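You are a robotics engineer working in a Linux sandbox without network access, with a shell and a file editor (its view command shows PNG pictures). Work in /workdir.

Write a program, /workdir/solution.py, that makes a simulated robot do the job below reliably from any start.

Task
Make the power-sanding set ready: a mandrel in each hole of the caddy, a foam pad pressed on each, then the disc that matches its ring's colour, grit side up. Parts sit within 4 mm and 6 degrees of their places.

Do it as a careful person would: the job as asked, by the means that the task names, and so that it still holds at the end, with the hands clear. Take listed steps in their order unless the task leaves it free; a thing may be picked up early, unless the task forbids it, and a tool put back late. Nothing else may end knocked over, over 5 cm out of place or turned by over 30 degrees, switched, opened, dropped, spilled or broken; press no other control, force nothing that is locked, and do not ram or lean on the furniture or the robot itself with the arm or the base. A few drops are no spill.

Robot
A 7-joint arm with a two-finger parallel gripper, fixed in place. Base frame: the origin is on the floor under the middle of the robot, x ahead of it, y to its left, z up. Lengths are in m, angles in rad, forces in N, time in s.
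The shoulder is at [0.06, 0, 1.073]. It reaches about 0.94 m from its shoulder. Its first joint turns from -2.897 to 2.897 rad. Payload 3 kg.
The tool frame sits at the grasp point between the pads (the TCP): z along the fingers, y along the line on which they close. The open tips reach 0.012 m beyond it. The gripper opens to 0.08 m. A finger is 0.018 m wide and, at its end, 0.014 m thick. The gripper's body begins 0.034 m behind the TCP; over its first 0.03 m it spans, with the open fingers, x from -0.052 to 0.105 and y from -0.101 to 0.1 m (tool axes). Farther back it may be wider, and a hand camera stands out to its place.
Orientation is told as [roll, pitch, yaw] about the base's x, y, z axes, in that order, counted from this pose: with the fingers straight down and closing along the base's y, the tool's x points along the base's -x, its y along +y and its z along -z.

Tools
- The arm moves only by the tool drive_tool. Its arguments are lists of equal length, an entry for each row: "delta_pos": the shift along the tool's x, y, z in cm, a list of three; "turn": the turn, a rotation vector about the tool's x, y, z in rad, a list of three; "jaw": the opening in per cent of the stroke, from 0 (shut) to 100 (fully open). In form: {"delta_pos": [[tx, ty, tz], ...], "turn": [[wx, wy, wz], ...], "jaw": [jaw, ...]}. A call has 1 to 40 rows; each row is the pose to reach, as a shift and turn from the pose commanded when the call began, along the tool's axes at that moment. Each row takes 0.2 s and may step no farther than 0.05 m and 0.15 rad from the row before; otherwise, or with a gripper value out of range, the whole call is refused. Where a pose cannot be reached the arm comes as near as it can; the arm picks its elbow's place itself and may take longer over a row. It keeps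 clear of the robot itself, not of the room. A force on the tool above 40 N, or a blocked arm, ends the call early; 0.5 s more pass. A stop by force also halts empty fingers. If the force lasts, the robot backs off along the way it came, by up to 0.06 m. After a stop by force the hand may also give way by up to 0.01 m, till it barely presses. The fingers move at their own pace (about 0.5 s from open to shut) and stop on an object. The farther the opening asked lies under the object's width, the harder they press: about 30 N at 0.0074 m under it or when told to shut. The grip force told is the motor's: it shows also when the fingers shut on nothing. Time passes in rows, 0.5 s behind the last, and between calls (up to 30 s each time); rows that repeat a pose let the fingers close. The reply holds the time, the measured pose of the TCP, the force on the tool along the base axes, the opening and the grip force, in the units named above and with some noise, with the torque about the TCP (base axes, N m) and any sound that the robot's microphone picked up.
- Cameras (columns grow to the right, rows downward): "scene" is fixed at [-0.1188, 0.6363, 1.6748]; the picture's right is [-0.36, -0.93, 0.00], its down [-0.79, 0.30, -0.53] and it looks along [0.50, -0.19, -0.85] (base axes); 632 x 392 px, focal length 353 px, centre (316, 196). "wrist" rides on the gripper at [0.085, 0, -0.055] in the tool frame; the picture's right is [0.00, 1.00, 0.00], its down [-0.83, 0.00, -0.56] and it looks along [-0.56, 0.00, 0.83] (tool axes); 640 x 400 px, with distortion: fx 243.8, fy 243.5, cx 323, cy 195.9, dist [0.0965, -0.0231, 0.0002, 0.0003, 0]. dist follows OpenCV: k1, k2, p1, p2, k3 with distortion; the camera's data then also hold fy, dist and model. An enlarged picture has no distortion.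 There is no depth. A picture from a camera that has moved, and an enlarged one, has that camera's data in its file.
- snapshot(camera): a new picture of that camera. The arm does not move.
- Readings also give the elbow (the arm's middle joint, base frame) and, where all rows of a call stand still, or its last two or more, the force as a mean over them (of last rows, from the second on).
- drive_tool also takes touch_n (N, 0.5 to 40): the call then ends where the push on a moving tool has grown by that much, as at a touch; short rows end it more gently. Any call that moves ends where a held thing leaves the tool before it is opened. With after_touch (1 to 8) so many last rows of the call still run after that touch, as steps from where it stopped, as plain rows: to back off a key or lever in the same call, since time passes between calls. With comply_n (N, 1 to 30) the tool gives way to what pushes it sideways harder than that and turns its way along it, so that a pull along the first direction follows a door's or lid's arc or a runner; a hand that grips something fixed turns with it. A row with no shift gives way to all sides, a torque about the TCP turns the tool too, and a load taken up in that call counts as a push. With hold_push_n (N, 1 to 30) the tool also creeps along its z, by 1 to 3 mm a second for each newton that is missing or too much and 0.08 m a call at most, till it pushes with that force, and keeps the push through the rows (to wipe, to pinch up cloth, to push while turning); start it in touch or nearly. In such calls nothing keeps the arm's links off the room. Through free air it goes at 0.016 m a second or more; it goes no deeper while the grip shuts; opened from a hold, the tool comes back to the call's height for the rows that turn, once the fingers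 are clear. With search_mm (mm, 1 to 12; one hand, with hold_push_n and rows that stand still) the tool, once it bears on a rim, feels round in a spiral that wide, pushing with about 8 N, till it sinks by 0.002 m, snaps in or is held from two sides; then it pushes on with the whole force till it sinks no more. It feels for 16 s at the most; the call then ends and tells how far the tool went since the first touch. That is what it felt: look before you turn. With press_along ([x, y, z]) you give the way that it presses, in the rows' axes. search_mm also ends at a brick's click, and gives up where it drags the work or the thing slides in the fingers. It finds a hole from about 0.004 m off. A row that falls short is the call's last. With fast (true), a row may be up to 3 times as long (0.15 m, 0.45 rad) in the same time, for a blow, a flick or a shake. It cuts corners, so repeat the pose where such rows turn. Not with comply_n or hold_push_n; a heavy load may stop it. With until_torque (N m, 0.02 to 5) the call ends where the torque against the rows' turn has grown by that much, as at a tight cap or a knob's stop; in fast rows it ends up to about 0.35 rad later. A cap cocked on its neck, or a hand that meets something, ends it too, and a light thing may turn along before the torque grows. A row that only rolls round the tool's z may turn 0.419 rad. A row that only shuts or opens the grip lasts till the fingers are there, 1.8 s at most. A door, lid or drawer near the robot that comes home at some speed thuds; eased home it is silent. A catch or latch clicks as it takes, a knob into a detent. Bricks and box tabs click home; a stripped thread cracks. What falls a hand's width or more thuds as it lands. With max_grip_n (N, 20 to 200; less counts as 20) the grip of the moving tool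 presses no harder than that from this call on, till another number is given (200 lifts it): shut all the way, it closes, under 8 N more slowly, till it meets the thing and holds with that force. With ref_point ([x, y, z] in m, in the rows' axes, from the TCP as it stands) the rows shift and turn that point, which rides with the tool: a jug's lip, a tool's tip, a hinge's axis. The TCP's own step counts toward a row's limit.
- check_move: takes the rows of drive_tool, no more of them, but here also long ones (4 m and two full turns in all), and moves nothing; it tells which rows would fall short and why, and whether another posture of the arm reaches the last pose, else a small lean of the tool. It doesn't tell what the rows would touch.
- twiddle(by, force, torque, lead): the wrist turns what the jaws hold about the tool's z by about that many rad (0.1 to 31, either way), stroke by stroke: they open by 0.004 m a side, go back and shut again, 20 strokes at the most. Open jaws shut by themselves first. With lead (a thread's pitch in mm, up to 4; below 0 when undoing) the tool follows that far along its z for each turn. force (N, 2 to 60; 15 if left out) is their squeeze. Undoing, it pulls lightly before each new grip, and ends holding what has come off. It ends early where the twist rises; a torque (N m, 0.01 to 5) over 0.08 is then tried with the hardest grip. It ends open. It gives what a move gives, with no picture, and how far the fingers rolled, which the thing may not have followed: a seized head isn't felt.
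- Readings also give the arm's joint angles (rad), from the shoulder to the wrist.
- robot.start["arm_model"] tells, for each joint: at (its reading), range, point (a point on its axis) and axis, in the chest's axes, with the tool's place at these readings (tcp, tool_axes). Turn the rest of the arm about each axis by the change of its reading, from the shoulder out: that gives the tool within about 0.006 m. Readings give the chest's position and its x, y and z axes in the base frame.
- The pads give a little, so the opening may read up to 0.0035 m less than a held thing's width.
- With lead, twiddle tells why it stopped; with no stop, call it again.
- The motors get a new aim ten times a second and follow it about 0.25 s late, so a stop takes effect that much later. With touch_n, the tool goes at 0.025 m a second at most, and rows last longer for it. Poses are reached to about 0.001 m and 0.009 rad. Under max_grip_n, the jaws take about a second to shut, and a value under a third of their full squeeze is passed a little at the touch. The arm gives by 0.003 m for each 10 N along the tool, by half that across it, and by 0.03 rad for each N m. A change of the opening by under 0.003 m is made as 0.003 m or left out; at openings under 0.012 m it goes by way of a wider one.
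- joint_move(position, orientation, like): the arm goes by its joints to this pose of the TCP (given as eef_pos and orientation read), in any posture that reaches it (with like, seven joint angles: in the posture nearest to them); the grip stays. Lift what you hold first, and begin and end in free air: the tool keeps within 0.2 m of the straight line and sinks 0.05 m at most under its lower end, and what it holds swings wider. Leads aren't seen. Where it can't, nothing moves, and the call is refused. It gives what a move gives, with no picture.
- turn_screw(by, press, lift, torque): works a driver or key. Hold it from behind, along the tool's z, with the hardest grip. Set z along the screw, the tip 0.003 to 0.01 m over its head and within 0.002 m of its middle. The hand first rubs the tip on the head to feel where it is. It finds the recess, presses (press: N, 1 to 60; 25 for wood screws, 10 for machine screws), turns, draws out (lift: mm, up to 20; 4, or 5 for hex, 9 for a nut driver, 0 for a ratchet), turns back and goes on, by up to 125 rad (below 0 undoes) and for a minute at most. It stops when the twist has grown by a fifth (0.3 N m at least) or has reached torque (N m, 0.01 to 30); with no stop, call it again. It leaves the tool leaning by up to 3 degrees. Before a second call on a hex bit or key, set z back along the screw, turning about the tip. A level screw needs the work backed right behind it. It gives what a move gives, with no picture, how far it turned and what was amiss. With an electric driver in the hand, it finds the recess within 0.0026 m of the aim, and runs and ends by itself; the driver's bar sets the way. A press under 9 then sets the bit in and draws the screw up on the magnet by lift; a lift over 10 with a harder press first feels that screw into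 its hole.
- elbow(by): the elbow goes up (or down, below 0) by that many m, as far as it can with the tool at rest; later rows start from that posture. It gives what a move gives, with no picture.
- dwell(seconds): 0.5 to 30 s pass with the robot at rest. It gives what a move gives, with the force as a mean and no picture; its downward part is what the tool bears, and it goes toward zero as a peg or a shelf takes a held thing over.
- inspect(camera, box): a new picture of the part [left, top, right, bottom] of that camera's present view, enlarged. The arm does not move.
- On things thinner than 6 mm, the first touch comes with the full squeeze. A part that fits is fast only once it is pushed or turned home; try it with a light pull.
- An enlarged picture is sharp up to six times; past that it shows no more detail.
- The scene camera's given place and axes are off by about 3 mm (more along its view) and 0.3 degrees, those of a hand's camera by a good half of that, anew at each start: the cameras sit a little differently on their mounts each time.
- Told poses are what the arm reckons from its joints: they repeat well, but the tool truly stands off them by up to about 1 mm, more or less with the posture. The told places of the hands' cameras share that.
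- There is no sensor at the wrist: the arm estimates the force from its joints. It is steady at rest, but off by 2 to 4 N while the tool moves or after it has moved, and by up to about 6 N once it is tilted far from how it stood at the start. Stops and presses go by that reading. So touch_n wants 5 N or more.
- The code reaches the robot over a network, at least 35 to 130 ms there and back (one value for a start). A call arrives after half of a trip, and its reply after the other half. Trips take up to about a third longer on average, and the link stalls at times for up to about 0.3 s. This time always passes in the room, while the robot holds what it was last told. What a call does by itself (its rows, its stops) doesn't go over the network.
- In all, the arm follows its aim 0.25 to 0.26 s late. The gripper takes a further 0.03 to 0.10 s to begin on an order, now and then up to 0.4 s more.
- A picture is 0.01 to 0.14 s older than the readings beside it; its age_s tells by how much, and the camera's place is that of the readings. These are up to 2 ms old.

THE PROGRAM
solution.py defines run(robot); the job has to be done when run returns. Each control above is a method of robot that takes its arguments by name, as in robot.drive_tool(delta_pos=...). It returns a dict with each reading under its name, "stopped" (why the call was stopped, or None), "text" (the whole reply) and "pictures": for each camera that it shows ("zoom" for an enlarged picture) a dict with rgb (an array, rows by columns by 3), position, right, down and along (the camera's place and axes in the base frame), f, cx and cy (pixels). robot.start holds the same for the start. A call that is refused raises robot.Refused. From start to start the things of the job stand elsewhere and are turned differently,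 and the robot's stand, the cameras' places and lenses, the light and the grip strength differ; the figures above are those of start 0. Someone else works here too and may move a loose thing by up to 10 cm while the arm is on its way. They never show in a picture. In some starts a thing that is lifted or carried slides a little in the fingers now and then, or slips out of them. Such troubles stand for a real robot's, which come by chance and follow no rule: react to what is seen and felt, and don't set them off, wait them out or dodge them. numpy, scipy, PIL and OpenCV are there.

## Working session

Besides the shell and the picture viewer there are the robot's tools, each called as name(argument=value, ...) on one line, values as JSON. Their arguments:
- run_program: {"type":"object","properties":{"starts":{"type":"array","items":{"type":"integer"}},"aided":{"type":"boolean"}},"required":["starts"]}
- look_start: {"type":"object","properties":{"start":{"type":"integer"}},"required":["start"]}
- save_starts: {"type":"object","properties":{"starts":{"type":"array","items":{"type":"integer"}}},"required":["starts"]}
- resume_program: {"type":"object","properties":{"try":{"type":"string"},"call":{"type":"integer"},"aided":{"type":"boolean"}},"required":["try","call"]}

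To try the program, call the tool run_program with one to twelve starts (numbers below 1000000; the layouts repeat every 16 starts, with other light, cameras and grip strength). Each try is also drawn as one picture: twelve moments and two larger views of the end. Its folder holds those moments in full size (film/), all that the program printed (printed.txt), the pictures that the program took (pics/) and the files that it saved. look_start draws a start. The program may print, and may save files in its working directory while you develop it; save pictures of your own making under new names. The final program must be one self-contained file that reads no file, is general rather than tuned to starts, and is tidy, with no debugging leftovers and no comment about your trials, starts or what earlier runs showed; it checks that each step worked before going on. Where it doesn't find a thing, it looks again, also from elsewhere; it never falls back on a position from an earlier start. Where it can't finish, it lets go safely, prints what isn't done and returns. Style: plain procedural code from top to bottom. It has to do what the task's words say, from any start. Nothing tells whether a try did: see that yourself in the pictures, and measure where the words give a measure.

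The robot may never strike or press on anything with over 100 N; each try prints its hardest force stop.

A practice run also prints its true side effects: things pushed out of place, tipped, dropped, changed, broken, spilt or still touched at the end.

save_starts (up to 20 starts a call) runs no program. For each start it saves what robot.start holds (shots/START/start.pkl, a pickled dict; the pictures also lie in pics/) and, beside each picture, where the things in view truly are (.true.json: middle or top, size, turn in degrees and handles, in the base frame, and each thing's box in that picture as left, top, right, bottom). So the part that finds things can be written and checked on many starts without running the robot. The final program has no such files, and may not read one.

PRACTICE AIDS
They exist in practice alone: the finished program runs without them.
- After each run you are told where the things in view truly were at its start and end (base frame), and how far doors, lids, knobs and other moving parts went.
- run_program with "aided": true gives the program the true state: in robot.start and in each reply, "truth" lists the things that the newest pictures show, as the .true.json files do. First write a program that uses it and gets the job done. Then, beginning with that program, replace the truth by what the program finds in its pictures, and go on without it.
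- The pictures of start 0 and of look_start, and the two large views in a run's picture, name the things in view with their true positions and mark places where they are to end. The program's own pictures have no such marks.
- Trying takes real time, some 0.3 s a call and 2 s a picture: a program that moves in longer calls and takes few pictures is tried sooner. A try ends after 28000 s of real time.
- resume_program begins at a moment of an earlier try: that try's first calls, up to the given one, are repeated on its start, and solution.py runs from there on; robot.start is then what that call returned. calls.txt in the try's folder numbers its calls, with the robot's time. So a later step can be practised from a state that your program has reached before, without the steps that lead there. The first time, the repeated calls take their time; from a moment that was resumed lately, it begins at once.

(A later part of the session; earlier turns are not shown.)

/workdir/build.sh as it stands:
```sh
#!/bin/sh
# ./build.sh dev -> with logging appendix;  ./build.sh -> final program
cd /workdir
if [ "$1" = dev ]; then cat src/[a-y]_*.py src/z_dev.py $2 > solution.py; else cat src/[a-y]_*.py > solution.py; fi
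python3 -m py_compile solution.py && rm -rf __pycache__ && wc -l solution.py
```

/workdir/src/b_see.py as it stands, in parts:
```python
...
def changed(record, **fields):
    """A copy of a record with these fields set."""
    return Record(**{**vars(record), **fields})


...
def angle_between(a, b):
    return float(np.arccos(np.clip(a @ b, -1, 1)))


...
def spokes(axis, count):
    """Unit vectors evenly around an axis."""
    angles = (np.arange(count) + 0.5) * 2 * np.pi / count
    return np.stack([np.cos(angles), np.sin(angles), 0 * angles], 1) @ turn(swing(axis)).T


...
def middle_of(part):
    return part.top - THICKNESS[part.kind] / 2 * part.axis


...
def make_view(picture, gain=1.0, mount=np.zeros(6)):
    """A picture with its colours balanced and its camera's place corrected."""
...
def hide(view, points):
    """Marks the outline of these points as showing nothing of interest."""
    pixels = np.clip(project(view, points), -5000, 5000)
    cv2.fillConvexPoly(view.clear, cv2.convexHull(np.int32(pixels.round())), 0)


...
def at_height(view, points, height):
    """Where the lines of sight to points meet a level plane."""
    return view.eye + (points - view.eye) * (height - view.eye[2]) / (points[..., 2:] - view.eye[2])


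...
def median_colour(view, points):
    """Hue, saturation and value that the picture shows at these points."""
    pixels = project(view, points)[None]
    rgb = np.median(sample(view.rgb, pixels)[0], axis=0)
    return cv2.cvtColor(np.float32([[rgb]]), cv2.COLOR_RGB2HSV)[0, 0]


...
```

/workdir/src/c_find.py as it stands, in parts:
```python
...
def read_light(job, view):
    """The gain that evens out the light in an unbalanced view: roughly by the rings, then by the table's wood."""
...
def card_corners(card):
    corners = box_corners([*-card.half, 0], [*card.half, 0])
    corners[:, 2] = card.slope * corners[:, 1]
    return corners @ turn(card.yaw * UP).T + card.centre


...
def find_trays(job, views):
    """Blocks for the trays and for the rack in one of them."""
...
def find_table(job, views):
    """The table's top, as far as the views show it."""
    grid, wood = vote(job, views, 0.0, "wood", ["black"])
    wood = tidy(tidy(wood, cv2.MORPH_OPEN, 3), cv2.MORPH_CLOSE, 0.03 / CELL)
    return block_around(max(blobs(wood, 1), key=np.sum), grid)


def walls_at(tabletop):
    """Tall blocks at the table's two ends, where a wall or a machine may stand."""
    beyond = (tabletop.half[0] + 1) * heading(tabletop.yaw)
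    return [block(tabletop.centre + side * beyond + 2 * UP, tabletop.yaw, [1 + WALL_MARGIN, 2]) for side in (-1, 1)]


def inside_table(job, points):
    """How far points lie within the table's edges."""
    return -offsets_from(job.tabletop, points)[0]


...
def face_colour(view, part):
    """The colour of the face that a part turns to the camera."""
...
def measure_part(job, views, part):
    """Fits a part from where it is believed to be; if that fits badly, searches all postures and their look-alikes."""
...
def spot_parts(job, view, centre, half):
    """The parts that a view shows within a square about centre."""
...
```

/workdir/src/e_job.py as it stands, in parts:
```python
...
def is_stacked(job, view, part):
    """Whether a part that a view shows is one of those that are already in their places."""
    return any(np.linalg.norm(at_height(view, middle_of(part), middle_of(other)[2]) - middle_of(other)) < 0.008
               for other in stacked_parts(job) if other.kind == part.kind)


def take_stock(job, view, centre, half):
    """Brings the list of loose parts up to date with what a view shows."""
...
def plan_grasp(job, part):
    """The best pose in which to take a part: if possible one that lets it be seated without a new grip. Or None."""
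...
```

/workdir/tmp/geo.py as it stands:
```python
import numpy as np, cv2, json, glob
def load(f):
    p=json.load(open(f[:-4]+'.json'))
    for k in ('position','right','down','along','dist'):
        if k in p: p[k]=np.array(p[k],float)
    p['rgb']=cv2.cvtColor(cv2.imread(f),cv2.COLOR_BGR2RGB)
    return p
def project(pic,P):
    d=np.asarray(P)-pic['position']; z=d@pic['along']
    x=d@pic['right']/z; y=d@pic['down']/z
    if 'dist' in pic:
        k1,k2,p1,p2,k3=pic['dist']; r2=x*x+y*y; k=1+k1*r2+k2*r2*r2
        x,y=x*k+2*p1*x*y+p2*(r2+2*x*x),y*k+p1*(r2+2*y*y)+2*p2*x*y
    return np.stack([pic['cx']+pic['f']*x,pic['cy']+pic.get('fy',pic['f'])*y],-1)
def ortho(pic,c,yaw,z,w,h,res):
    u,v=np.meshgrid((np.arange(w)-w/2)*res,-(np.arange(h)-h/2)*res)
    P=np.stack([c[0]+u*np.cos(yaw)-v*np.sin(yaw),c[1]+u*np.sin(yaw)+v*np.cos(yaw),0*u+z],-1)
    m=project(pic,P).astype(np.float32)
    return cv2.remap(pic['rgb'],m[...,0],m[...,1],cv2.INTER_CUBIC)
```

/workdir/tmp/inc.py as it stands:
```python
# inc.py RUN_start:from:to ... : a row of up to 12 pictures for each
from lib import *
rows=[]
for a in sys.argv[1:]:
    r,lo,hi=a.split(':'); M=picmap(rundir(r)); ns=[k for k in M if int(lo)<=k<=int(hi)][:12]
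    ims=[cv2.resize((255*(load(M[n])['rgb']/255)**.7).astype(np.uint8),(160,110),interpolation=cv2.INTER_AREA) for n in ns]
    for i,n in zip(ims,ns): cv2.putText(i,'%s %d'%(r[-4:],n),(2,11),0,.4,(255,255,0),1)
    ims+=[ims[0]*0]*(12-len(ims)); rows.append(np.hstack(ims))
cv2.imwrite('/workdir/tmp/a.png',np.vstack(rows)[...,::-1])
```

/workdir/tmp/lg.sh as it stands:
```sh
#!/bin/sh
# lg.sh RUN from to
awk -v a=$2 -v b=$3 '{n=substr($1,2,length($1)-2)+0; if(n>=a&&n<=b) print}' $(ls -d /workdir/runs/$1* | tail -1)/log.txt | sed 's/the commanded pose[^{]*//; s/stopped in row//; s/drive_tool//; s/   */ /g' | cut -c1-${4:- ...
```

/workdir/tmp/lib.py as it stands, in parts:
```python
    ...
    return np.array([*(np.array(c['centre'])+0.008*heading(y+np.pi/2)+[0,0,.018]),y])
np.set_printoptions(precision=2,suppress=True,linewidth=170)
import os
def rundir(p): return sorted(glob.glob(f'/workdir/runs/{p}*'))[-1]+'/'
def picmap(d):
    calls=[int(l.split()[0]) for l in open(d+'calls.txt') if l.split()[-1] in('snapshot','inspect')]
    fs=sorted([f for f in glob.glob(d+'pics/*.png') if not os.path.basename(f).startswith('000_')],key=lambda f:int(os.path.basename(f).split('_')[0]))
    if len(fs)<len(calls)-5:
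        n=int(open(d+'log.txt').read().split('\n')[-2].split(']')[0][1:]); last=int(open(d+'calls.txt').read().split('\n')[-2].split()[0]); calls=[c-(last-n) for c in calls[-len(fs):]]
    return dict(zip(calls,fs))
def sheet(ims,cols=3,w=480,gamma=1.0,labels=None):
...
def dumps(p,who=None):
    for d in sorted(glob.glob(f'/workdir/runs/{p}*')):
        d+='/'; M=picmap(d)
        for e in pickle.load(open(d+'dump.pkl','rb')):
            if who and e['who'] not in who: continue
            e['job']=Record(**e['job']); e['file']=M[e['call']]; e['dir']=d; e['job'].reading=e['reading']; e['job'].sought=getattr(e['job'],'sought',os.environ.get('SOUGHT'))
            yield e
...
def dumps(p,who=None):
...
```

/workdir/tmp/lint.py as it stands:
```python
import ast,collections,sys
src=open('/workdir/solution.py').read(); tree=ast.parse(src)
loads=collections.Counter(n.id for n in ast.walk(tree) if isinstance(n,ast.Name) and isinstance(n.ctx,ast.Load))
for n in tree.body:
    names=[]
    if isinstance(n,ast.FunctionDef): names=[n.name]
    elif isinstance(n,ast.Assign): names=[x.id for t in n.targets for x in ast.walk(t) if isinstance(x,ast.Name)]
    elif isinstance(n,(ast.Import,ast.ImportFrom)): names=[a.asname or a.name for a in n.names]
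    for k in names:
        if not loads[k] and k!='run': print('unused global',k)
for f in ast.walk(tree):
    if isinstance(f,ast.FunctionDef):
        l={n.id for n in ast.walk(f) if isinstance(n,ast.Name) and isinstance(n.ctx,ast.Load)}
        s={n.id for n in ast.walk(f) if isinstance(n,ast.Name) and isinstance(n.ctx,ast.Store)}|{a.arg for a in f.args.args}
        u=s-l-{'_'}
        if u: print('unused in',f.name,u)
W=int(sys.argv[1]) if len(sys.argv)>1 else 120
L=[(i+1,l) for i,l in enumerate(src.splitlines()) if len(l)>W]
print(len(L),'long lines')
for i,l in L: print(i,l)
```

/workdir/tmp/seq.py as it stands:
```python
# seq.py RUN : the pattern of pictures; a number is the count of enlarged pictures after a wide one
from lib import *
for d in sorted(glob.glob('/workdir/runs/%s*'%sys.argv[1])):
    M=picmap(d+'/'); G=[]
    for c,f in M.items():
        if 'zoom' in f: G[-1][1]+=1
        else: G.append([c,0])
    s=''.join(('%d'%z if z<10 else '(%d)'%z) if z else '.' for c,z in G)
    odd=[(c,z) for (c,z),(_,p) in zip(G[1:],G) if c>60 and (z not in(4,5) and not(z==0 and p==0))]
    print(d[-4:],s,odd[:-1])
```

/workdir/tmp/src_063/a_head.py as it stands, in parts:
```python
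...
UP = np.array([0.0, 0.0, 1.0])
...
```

View /workdir/tmp/a.png

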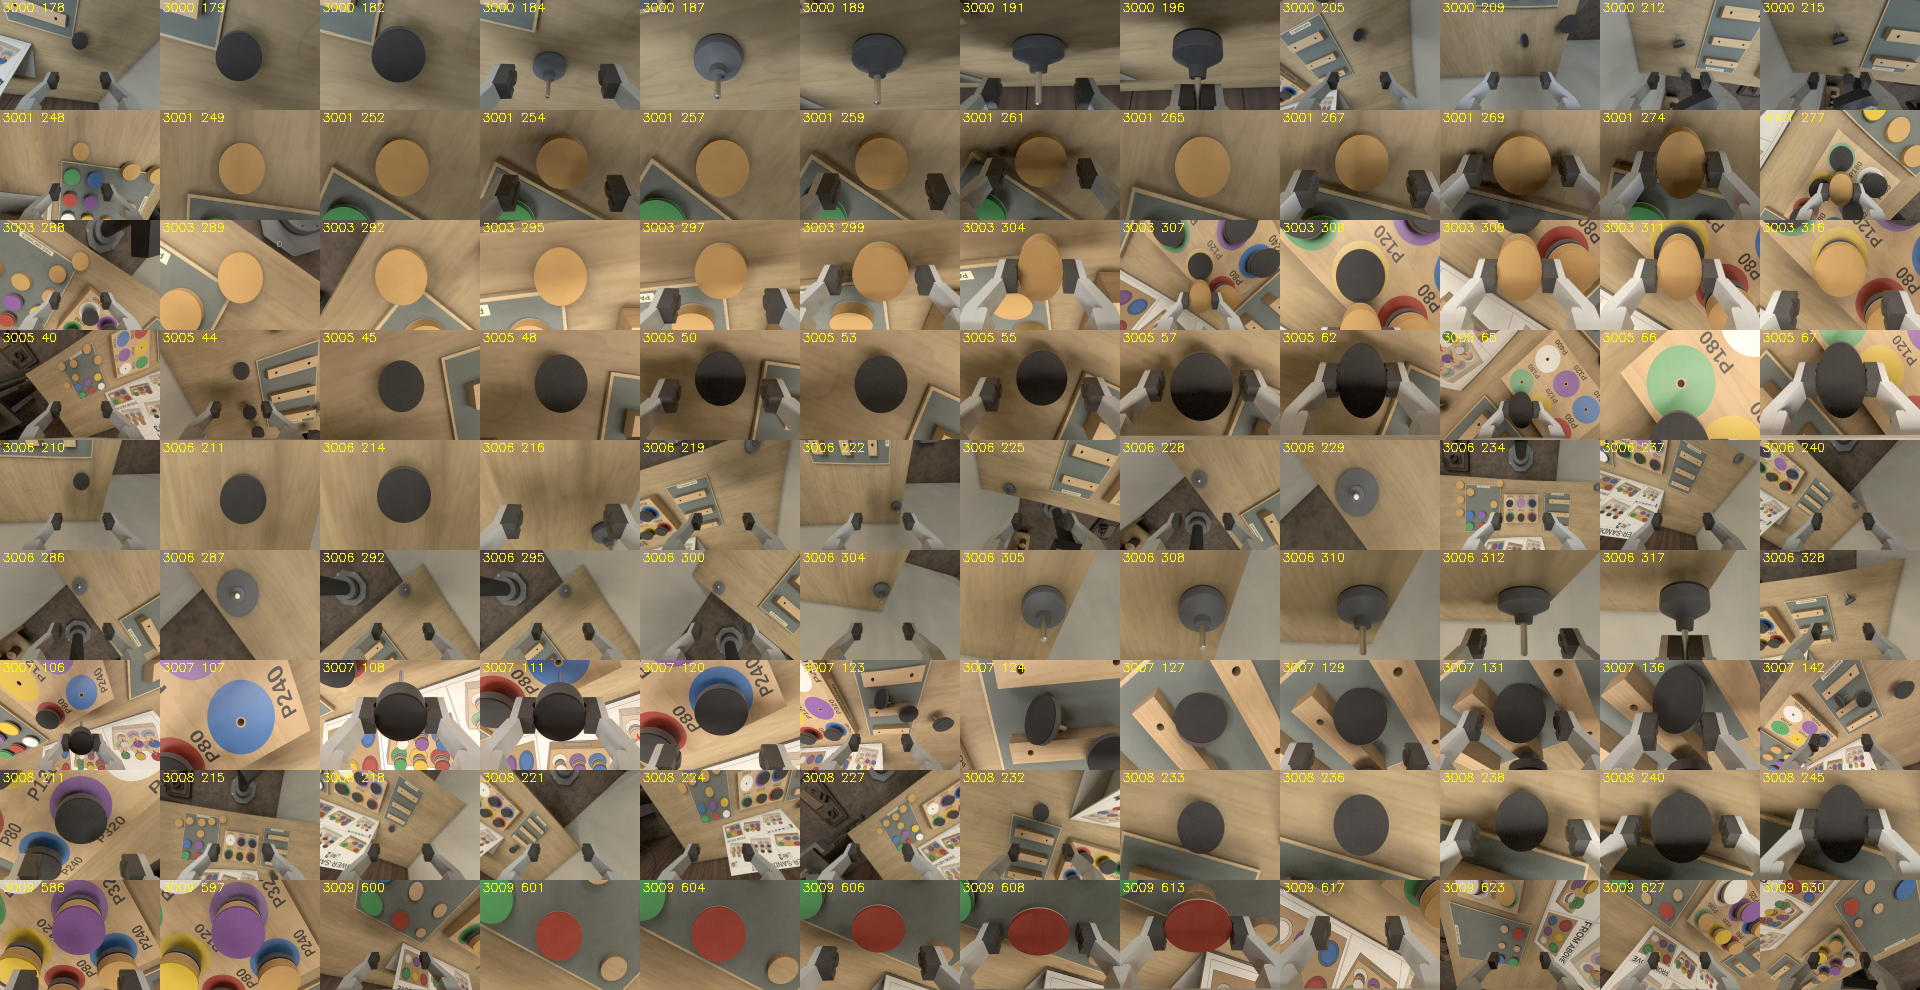

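```bash
cd /workdir
cat > tmp/x3.py <<'EOF'
_fa = fit_all
def fit_all(job, kind):
    if kind == 'mandrel' and not getattr(job, 'once', 0):
        job.once = 1; _fa(job, kind)
def check_stacks(job): pass
def _judge(): return ''
def print(*a): pass
_run0 = _run
def _run(robot):
    import glob
    robot.start['arm_model'] = _pk.load(open(glob.glob('/workdir/shots/*/start.pkl')[0], 'rb'))['arm_model']
    _run0(robot)
EOF
./build.sh dev tmp/x3.py; sed -n 232,235p runs/066_start3006/calls.txt
```

```text
1911 solution.py
232 297.9 s drive_tool
233 299.1 s drive_tool
234 299.2 s snapshot
235 299.3 s check_move
```

resume_program(try="066_start3006", call=234, aided=true)

```text
start 3006: the program ran to its end; ended at 503 s after 133 calls; force stops 0; side effects: none; picture: runs/067_start3006/film.png
truly, at the start (base frame, m): mandrel caddy middle [0.676, 0.028, 0.758], turned -88.0 degrees; sanding mandrel middle [0.589, 0.447, 0.763], turned 105.0 degrees; foam pad middle [0.515, -0.137, 0.752], turned -41.0 degrees; abrasive disc middle [0.81, -0.258, 0.76], turned -90.0 degrees; sanding mandrel middle [0.622, 0.211, 0.772], turned -4.0 degrees; foam pad middle [0.539, -0.415, 0.746], turned 106.0 degrees; abrasive disc middle [0.734, -0.176, 0.76], turned -90.0 degrees; sanding mandrel middle [0.702, 0.345, 0.772], turned -90.0 degrees; foam pad middle [0.582, -0.34, 0.755], turned -90.0 degrees; abrasive disc middle [0.81, -0.34, 0.76], turned -90.0 degrees; sanding mandrel middle [0.533, 0.238, 0.763], turned -126.0 degrees; foam pad middle [0.658, -0.176, 0.755], turned -90.0 degrees; abrasive disc middle [0.734, -0.34, 0.76], turned -90.0 degrees; sanding mandrel middle [0.697, 0.442, 0.763], turned -127.0 degrees; foam pad middle [0.721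, -0.416, 0.746], turned -76.0 degrees; abrasive disc middle [0.734, -0.258, 0.76], turned -90.0 degrees
truly, at the end (base frame, m): mandrel caddy middle [0.676, 0.028, 0.758], turned -88.0 degrees; sanding mandrel middle [0.638, 0.026, 0.776], turned 136.0 degrees; foam pad middle [0.515, -0.137, 0.752], turned -41.0 degrees; abrasive disc middle [0.81, -0.258, 0.76], turned -90.0 degrees; sanding mandrel middle [0.733, -0.05, 0.776], turned -26.0 degrees; foam pad middle [0.539, -0.415, 0.746], turned 106.0 degrees; abrasive disc middle [0.734, -0.176, 0.76], turned -90.0 degrees; sanding mandrel middle [0.641, -0.054, 0.776], turned -135.0 degrees; foam pad middle [0.582, -0.34, 0.755], turned -90.0 degrees; abrasive disc middle [0.81, -0.34, 0.76], turned -90.0 degrees; sanding mandrel middle [0.726, 0.11, 0.776], turned -140.0 degrees; foam pad middle [0.658, -0.176, 0.755], turned -90.0 degrees; abrasive disc middle [0.734, -0.34, 0.76], turned -90.0 degrees; sanding mandrel middle [0.634, 0.106, 0.776], turned -164.0 degrees; foam pad middle [0.721, -0.416, 0.746], turned -76.0 degrees; abrasive disc middle [0.734, -0.258, 0.76], turned -90.0 degrees
```

```bash
cd /workdir && sh tmp/lg.sh 067_start3006 20 135 150 | grep -v "BIAS\|follow_caddy\|measure_held" | head -40; cat > tmp/t72.py <<'EOF'
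from lib import *
E=list(dumps('067_start3006'))
e=[e for e in E if e['who']=='fit_one' and 'zoom' in e['file']]
j=[x for x in e if sum(map(len,x['job'].stacks))==5][0]['job']
print('table',j.tabletop)
M=picmap(rundir('066_start3006'))
for c in (228,229,250,251,254,255,286,287,304,305):
    v=make_view(load(M[c]),j.gain,j.mount)
    if 'wrist' in M[c]:
        P=spot_parts(j,v,v.eye,.3); P=[p for p in P if p.kind=='mandrel']
        print(c,[(p.top,round(np.degrees(angle_between(p.axis,UP))),round(p.share,2)) for p in P])
        if P: last=P[0]
    else:
        p=measure_part(j,[v],last); g=plan_grasp(changed(j,loose=[p]),p)
        print(c,' zoom',p.top,round(np.degrees(angle_between(p.axis,UP))),round(p.share,2),g and (round(g.cost,2),round(g.gap*1e3,1)))
EOF
cd tmp; sed -i 's/precision=2/precision=3/' lib.py; python3 t72.py
```

```text
[24] study_table caddy [684.0, 28.6, 776.7, 4759.8] rygbpw card True
[40] survey loose [6, 6, 6] stacks [0, 0, 0, 0, 0, 0] trays 5
[44] remeasure True black 1 views share 0.90 at [729.8, 30.7, 798.6] tilt 0.7 
[45] is_seated True hole 1 share 0.91 off [-0.2, -0.1, -1.0] tilt 0.5 
[49] remeasure True black 1 views share 0.91 at [641.5, -53.4, 798.3] tilt 0.6 ERR [0.7, 0.6, -1.2] truetilt 0
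[50] is_seated True hole 5 share 0.91 off [-0.4, 0.1, -1.2] tilt 0.6 ERR [0.7, 0.6, -1.0] truetilt 0
[54] remeasure True black 1 views share 0.91 at [634.9, 106.8, 798.6] tilt 0.6 ERR [1.2, 0.8, -0.9] truetilt 0
[55] is_seated True hole 3 share 0.90 off [0.7, 0.4, -0.9] tilt 0.5 ERR [1.1, 0.8, -0.8] truetilt 0
[59] remeasure True black 1 views share 0.92 at [732.9, -50.0, 798.6] tilt 0.6 ERR [0.1, -0.1, -0.9] truetilt 0
[60] is_seated True hole 2 share 0.91 off [-0.8, -0.9, -1.0] tilt 0.5 ERR [0.1, -0.0, -0.8] truetilt 0
[64] remeasure True black 1 views share 0.92 at [726.3, 110.3, 798.7] tilt 0.6 ERR [0.6, 0.3, -0.8] truetilt 0
[65] is_seated True hole 0 share 0.92 off [0.2, -0.5, -0.9] tilt 0.5 ERR [0.5, 0.3, -0.7] truetilt 0
[69] remeasure True black 1 views share 0.87 at [511.3, 576.7, 740.9] tilt 179.4 ERR [-0.7, -0.1, 1.4] truetilt 180
[69] plan_grasp mandrel black at [511.3, 576.7, 740.9] tilt 179.4 -> lean -147 yaw 42 gap 7.4 stretch 0.590 cost 16.07
[72] remeasure True black 2 views share 0.86 at [511.8, 576.4, 740.9] tilt 179.6 ERR [-0.2, -0.4, 1.4] truetilt 180
[74] remeasure True black 3 views share 0.82 at [511.8, 575.7, 741.0] tilt 179.2 ERR [-0.3, -1.1, 1.5] truetilt 180
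[77] reach_for True share 0.90 q [0.4, 1.0, 0.5, 1.7, 0.1, 0.2, -1.1]
[82] seat FAILED holding True at [511.6, 579.1, 801.3]
[88] set_aside at [532.5, 463.6, 821.2]
[98] look_round loose [1, 6, 6]
[102] remeasure True black 1 views share 0.78 at [555.8, 455.1, 767.1] tilt 60.2 ERR [-0.6, 1.2, 1.4] truetilt 60
[102] plan_grasp mandrel black at [555.8, 455.1, 767.1] tilt 60.2 -> lean 26 yaw -55 gap 8.5 stretch 0.703 cost 2.29
[106] remeasure True black 2 views share 0.82 at [555.6, 454.7, 767.1] tilt 59.7 ERR [-0.7, 0.6, 1.2] truetilt 60
[108] remeasure True black 3 views share 0.83 at [555.3, 454.9, 767.0] tilt 59.6 ERR [-1.0, 0.8, 1.2] truetilt 60
[111] reach_for True share 0.88 q [0.8, 1.2, -0.3, 0.9, 0.6, 1.6, 0.7]
[119] measure_seat hole 4 [-0.6, 1.1, -0.1]
[128] lower_mandrel True off [0.6, -0.5, -0.0]
[131] is_seated True hole 4 share 0.80 off [-0.1, 0.6, -1.0] tilt 0.3 ERR [-0.2, 1.0, -0.8] truetilt 0
[133] stacks [1, 1, 1, 1, 1, 1]
[133] end: clock 502.9 cpu 58
[133] RESULT 
table namespace(centre=array([0.853, 0.007, 0.741]), yaw=np.float64(1.5801418209519862), half=array([0.68 , 0.375]), radius=0.0, slope=0.0)
228 []Traceback (most recent call last):
  File "/workdir/tmp/t72.py", line 14, in <module>
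    p=measure_part(j,[v],last); g=plan_grasp(changed(j,loose=[p]),p)
                         ^^^^
NameError: name 'last' is not defined. Did you mean: 'list'?
```

```bash
cd /workdir/tmp && cat > t72.py <<'EOF'
from lib import *
E=list(dumps('067_start3006'))
e=[e for e in E if e['who']=='fit_one' and 'zoom' in e['file']]
j=[x for x in e if sum(map(len,x['job'].stacks))==5][0]['job']
M=picmap(rundir('066_start3006'))
true=Record(kind='mandrel',top=np.array([.512,.5768,.74]),axis=-UP,colour='black')
ims=[]
for c in [k for k in M if 216<=k<=305]:
    v=make_view(load(M[c]),j.gain,j.mount)
    if 'wrist' in M[c]:
        P=spot_parts(j,v,v.eye,.4); P=[p for p in P if p.kind=='mandrel' and not is_stacked(j,v,p)]
        print(c,[(p.top,round(np.degrees(angle_between(p.axis,UP))),round(p.share,2)) for p in P])
        if P: last=P[0]
    else:
        for s in [true]+([last] if c>216 else []):
            p=measure_part(j,[v],s); g=plan_grasp(changed(j,loose=[p]),p)
            print(c,' zoom',p.top,round(np.degrees(angle_between(p.axis,UP))),round(p.share,2),g and (round(g.cost,2),round(g.gap*1e3,1)))
        ims.append(load(M[c])['rgb'])
sheet(ims,3,400,.7)
EOF
python3 t72.py
```

```text
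216  zoom [0.511 0.576 0.741] 180 0.66 (np.float64(16.11), np.float64(6.7))
219 [(array([0.723, 0.29 , 0.786]), 59, np.float64(0.64)), (array([0.51 , 0.554, 0.788]), 56, np.float64(0.71)), (array([0.903, 0.192, 0.767]), 74, np.float64(0.61))]
222 [(array([0.514, 0.57 , 0.753]), 173, np.float64(0.71))]
225 [(array([0.512, 0.576, 0.742]), 179, np.float64(0.91))]
228 []
229  zoom [0.511 0.578 0.741] 180 0.95 (np.float64(16.08), np.float64(7.2))
229  zoom [0.511 0.578 0.741] 179 0.95 (np.float64(16.06), np.float64(7.4))
234 []
237 [(array([0.519, 0.547, 0.787]), 7, np.float64(0.69))]
240 [(array([0.511, 0.574, 0.746]), 171, np.float64(0.8))]
243 []
246 []
250 []
251  zoom [0.512 0.577 0.741] 179 0.86 (np.float64(16.08), np.float64(7.2))
251  zoom [0.512 0.577 0.741] 179 0.85 (np.float64(16.08), np.float64(7.2))
254 []
255  zoom [0.512 0.577 0.741] 179 0.86 (np.float64(16.07), np.float64(7.3))
255  zoom [0.512 0.577 0.741] 179 0.86 (np.float64(16.07), np.float64(7.4))
259 []
262 []
265 []
269 [(array([ 0.934, -0.029,  0.79 ]), 49, np.float64(0.62))]
272 [(array([0.51 , 0.57 , 0.752]), 178, np.float64(0.9))]
275 [(array([0.689, 0.334, 0.772]), 82, np.float64(0.64)), (array([0.506, 0.56 , 0.769]), 169, np.float64(0.69))]
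278 [(array([ 0.776, -0.483,  0.766]), 87, np.float64(0.61))]
281 []
286 []
287  zoom [0.511 0.578 0.741] 179 0.95 (np.float64(16.04), np.float64(7.9))
287  zoom [ 0.776 -0.483  0.766] 87 0.0 (np.float64(14.54), np.float64(3.7))
292 [(array([0.555, 0.395, 0.783]), 42, np.float64(0.61)), (array([0.512, 0.577, 0.745]), 169, np.float64(0.91))]
295 [(array([0.512, 0.577, 0.746]), 168, np.float64(0.91))]
300 [(array([0.511, 0.578, 0.746]), 169, np.float64(0.91))]
304 [(array([0.512, 0.577, 0.741]), 179, np.float64(0.86))]
305  zoom [0.512 0.577 0.741] 179 0.86 (np.float64(16.07), np.float64(7.4))
305  zoom [0.512 0.577 0.741] 179 0.86 (np.float64(16.06), np.float64(7.4))
```

View /workdir/tmp/a.png

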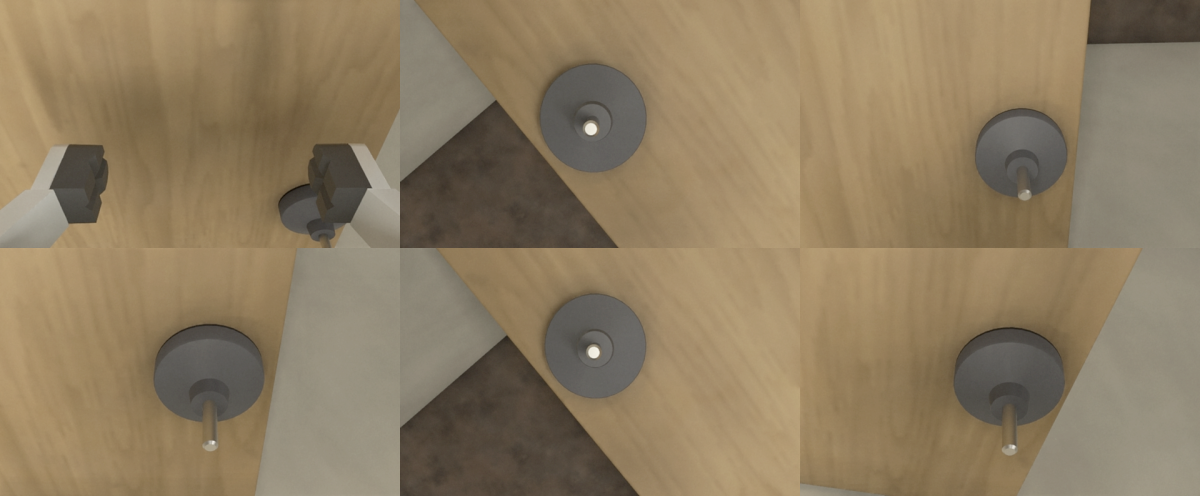

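```bash
cd /workdir/tmp && cat > t73.py <<'EOF'
from lib import *
E=list(dumps('067_start3006'))
e=[e for e in E if e['who']=='fit_one' and 'zoom' in e['file']]
j=[x for x in e if sum(map(len,x['job'].stacks))==5][0]['job']
M=picmap(rundir('066_start3006'))
print('resumed gain',j.gain,'table',j.tabletop.centre,j.tabletop.half)
j.gain=read_light(j,make_view(load(M[5]))); print('original gain',j.gain)
true=Record(kind='mandrel',top=np.array([.512,.5768,.74]),axis=-UP,colour='black')
for c in (229,251,255,287,305,308):
    v=make_view(load(M[c]),j.gain,j.mount)
    p=measure_part(j,[v],true)
    print(c,p.top,round(p.share,2),median_colour(v,middle_of(p)+.016*spokes(p.axis,24)),face_colour(v,p), 'wood', median_colour(v,true.top+[.05,0,0]+.005*spokes(UP,24)))
# the table and the walls as the original survey found them
V=[make_view(load(M[c]),j.gain,j.mount) for c in [k for k in M if 26<=k<=42][:5]]
j.tabletop=find_table(j,V); j.walls=walls_at(j.tabletop); print(j.tabletop, inside_table(j,true.top))
p=measure_part(j,[make_view(load(M[229]),j.gain,j.mount)],true); g=plan_grasp(changed(j,loose=[p]),p); print(g and (g.cost,g.gap))
EOF
python3 t73.py; sed -n 228,233p ../runs/066_start3006/calls.txt | tr '\n' ';';  sed -n 250,258p ../runs/066_start3006/calls.txt | tr '\n' ';'; sed -n 286,292p ../runs/066_start3006/calls.txt | tr '\n' ';'
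```

```text
resumed gain [1.08  1.134 1.304] table [0.853 0.007 0.741] [0.68  0.375]
original gain [0.945 0.987 1.132]
229 [0.511 0.578 0.741] 0.95 [232.283   0.086   0.264] black wood [33.258  0.352  0.523]
251 [0.512 0.577 0.741] 0.86 [242.108   0.074   0.257] black wood [33.602  0.398  0.48 ]
255 [0.512 0.577 0.741] 0.86 [248.928   0.068   0.235] black wood [34.005  0.413  0.47 ]
287 [0.511 0.578 0.741] 0.95 [234.711   0.084   0.272] black wood [32.959  0.354  0.532]
305 [0.512 0.577 0.741] 0.86 [241.914   0.06    0.211] black wood [34.126  0.413  0.43 ]
308 [0.512 0.577 0.741] 0.84 [235.083   0.072   0.207] black wood [34.498  0.433  0.405]
namespace(centre=array([0.932, 0.01 , 0.741]), yaw=np.float64(1.5707963267948966), half=array([0.681, 0.453]), radius=0.0, slope=0.0) 0.0330338830947875
(np.float64(16.07563955877149), np.float64(0.007223772642409587))
228 286.2 s snapshot;229 287.8 s inspect;230 288.7 s check_move;231 293.3 s drive_tool;232 297.9 s drive_tool;233 299.1 s drive_tool;250 327.6 s snapshot;251 329.1 s inspect;252 330.0 s check_move;253 331.4 s drive_tool;254 331.5 s snapshot;255 332.6 s inspect;256 333.5 s check_move;257 338.1 s drive_tool;258 339.7 s drive_tool;286 391.3 s snapshot;287 393.3 s inspect;288 394.1 s check_move;289 398.7 s drive_tool;290 403.3 s drive_tool;291 405.3 s drive_tool;292 405.4 s snapshot;
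```

```bash
cd /workdir/tmp && cat > t74.py <<'EOF'
from lib import *
E=list(dumps('067_start3006'))
e=[e for e in E if e['who']=='fit_one' and 'zoom' in e['file']]
j=[x for x in e if sum(map(len,x['job'].stacks))==5][0]['job']
M=picmap(rundir('066_start3006'))
j.gain=read_light(j,make_view(load(M[5])))
def V(c):
    p=load(M[c]); v=make_view(p,j.gain,j.mount)
    if 'wrist' in M[c]: hide(v,card_corners(j.card))
    return v
S=[V(c) for c in [k for k in M if 26<=k<=42][:5]]
j.tabletop=find_table(j,S); j.walls=walls_at(j.tabletop); j.trays=find_trays(j,S)
show=lambda p:(p.top,round(np.degrees(angle_between(p.axis,UP))),round(float(p.share),2))
for wides,z in (((219,222,225,228),229),((234,237,240,243,246,250),251),((254,),255),((269,272,275,278,281,286),287)):
    if z!=255: j.loose=[]
    for c in wides:
        v=V(c); take_stock(j,v,v.eye,.4)
    for p in [p for p in j.loose if p.kind=='mandrel' and p.top[1]>.5]:
        t=time.time(); f=measure_part(j,[V(z)],p); print(z,show(p),'->',show(f),'stacked',is_stacked(j,V(z),f),'%.1fs'%(time.time()-t))
for z in (229,251,255,287,305):
    p=load(M[z]); print(z,'aimed at',[at_height(Record(eye=p['position']),p['position']+(p['along']+p['right']*(p['rgb'].shape[1]/2-p['cx'])/p['f']+p['down']*(p['rgb'].shape[0]/2-p['cy'])/p['f']),h) for h in (.745,.785)],p['position'])
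EOF
python3 t74.py
```

```text
229 (array([0.512, 0.576, 0.742]), 179, 0.91) -> (array([0.511, 0.578, 0.741]), 179, 0.95) stacked False 0.1s
251 (array([0.512, 0.571, 0.744]), 177, 0.83) -> (array([0.512, 0.577, 0.741]), 179, 0.86) stacked False 0.1s
251 (array([0.504, 0.557, 0.787]), 7, 0.79) -> (array([0.513, 0.558, 0.787]), 2, 0.39) stacked False 0.7s
255 (array([0.512, 0.571, 0.744]), 177, 0.83) -> (array([0.512, 0.577, 0.741]), 179, 0.86) stacked False 0.1s
255 (array([0.504, 0.557, 0.787]), 7, 0.79) -> (array([0.512, 0.577, 0.741]), 179, 0.86) stacked False 0.8s
287 (array([0.51 , 0.57 , 0.752]), 178, 0.9) -> (array([0.513, 0.579, 0.787]), 9, 0.51) stacked False 0.8s
229 aimed at [array([0.514, 0.572, 0.745]), array([0.517, 0.575, 0.785])] [0.527 0.588 0.947]
251 aimed at [array([0.52 , 0.559, 0.745]), array([0.52 , 0.542, 0.785])] [0.519 0.469 0.956]
255 aimed at [array([0.513, 0.575, 0.745]), array([0.513, 0.541, 0.785])] [0.513 0.448 0.897]
287 aimed at [array([0.508, 0.565, 0.745]), array([0.51 , 0.568, 0.785])] [0.522 0.582 0.959]
305 aimed at [array([0.514, 0.573, 0.745]), array([0.522, 0.541, 0.785])] [0.543 0.456 0.893]
```

```bash
cd /workdir && ./build.sh && cmp solution.py tmp/final_v1.py && echo SAME && wc -l solution.py && python3 tmp/lint.py; cat build.sh; cat tmp/t74.py
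```

```text
1775 solution.py
SAME
1775 solution.py
0 long lines
#!/bin/sh
# ./build.sh dev -> with logging appendix;  ./build.sh -> final program
cd /workdir
if [ "$1" = dev ]; then cat src/[a-y]_*.py src/z_dev.py $2 > solution.py; else cat src/[a-y]_*.py > solution.py; fi
python3 -m py_compile solution.py && rm -rf __pycache__ && wc -l solution.py
from lib import *
E=list(dumps('067_start3006'))
e=[e for e in E if e['who']=='fit_one' and 'zoom' in e['file']]
j=[x for x in e if sum(map(len,x['job'].stacks))==5][0]['job']
M=picmap(rundir('066_start3006'))
j.gain=read_light(j,make_view(load(M[5])))
def V(c):
    p=load(M[c]); v=make_view(p,j.gain,j.mount)
    if 'wrist' in M[c]: hide(v,card_corners(j.card))
    return v
S=[V(c) for c in [k for k in M if 26<=k<=42][:5]]
j.tabletop=find_table(j,S); j.walls=walls_at(j.tabletop); j.trays=find_trays(j,S)
show=lambda p:(p.top,round(np.degrees(angle_between(p.axis,UP))),round(float(p.share),2))
for wides,z in (((219,222,225,228),229),((234,237,240,243,246,250),251),((254,),255),((269,272,275,278,281,286),287)):
    if z!=255: j.loose=[]
    for c in wides:
        v=V(c); take_stock(j,v,v.eye,.4)
    for p in [p for p in j.loose if p.kind=='mandrel' and p.top[1]>.5]:
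        t=time.time(); f=measure_part(j,[V(z)],p); print(z,show(p),'->',show(f),'stacked',is_stacked(j,V(z),f),'%.1fs'%(time.time()-t))
for z in (229,251,255,287,305):
    p=load(M[z]); print(z,'aimed at',[at_height(Record(eye=p['position']),p['position']+(p['along']+p['right']*(p['rgb'].shape[1]/2-p['cx'])/p['f']+p['down']*(p['rgb'].shape[0]/2-p['cy'])/p['f']),h) for h in (.745,.785)],p['position'])
```

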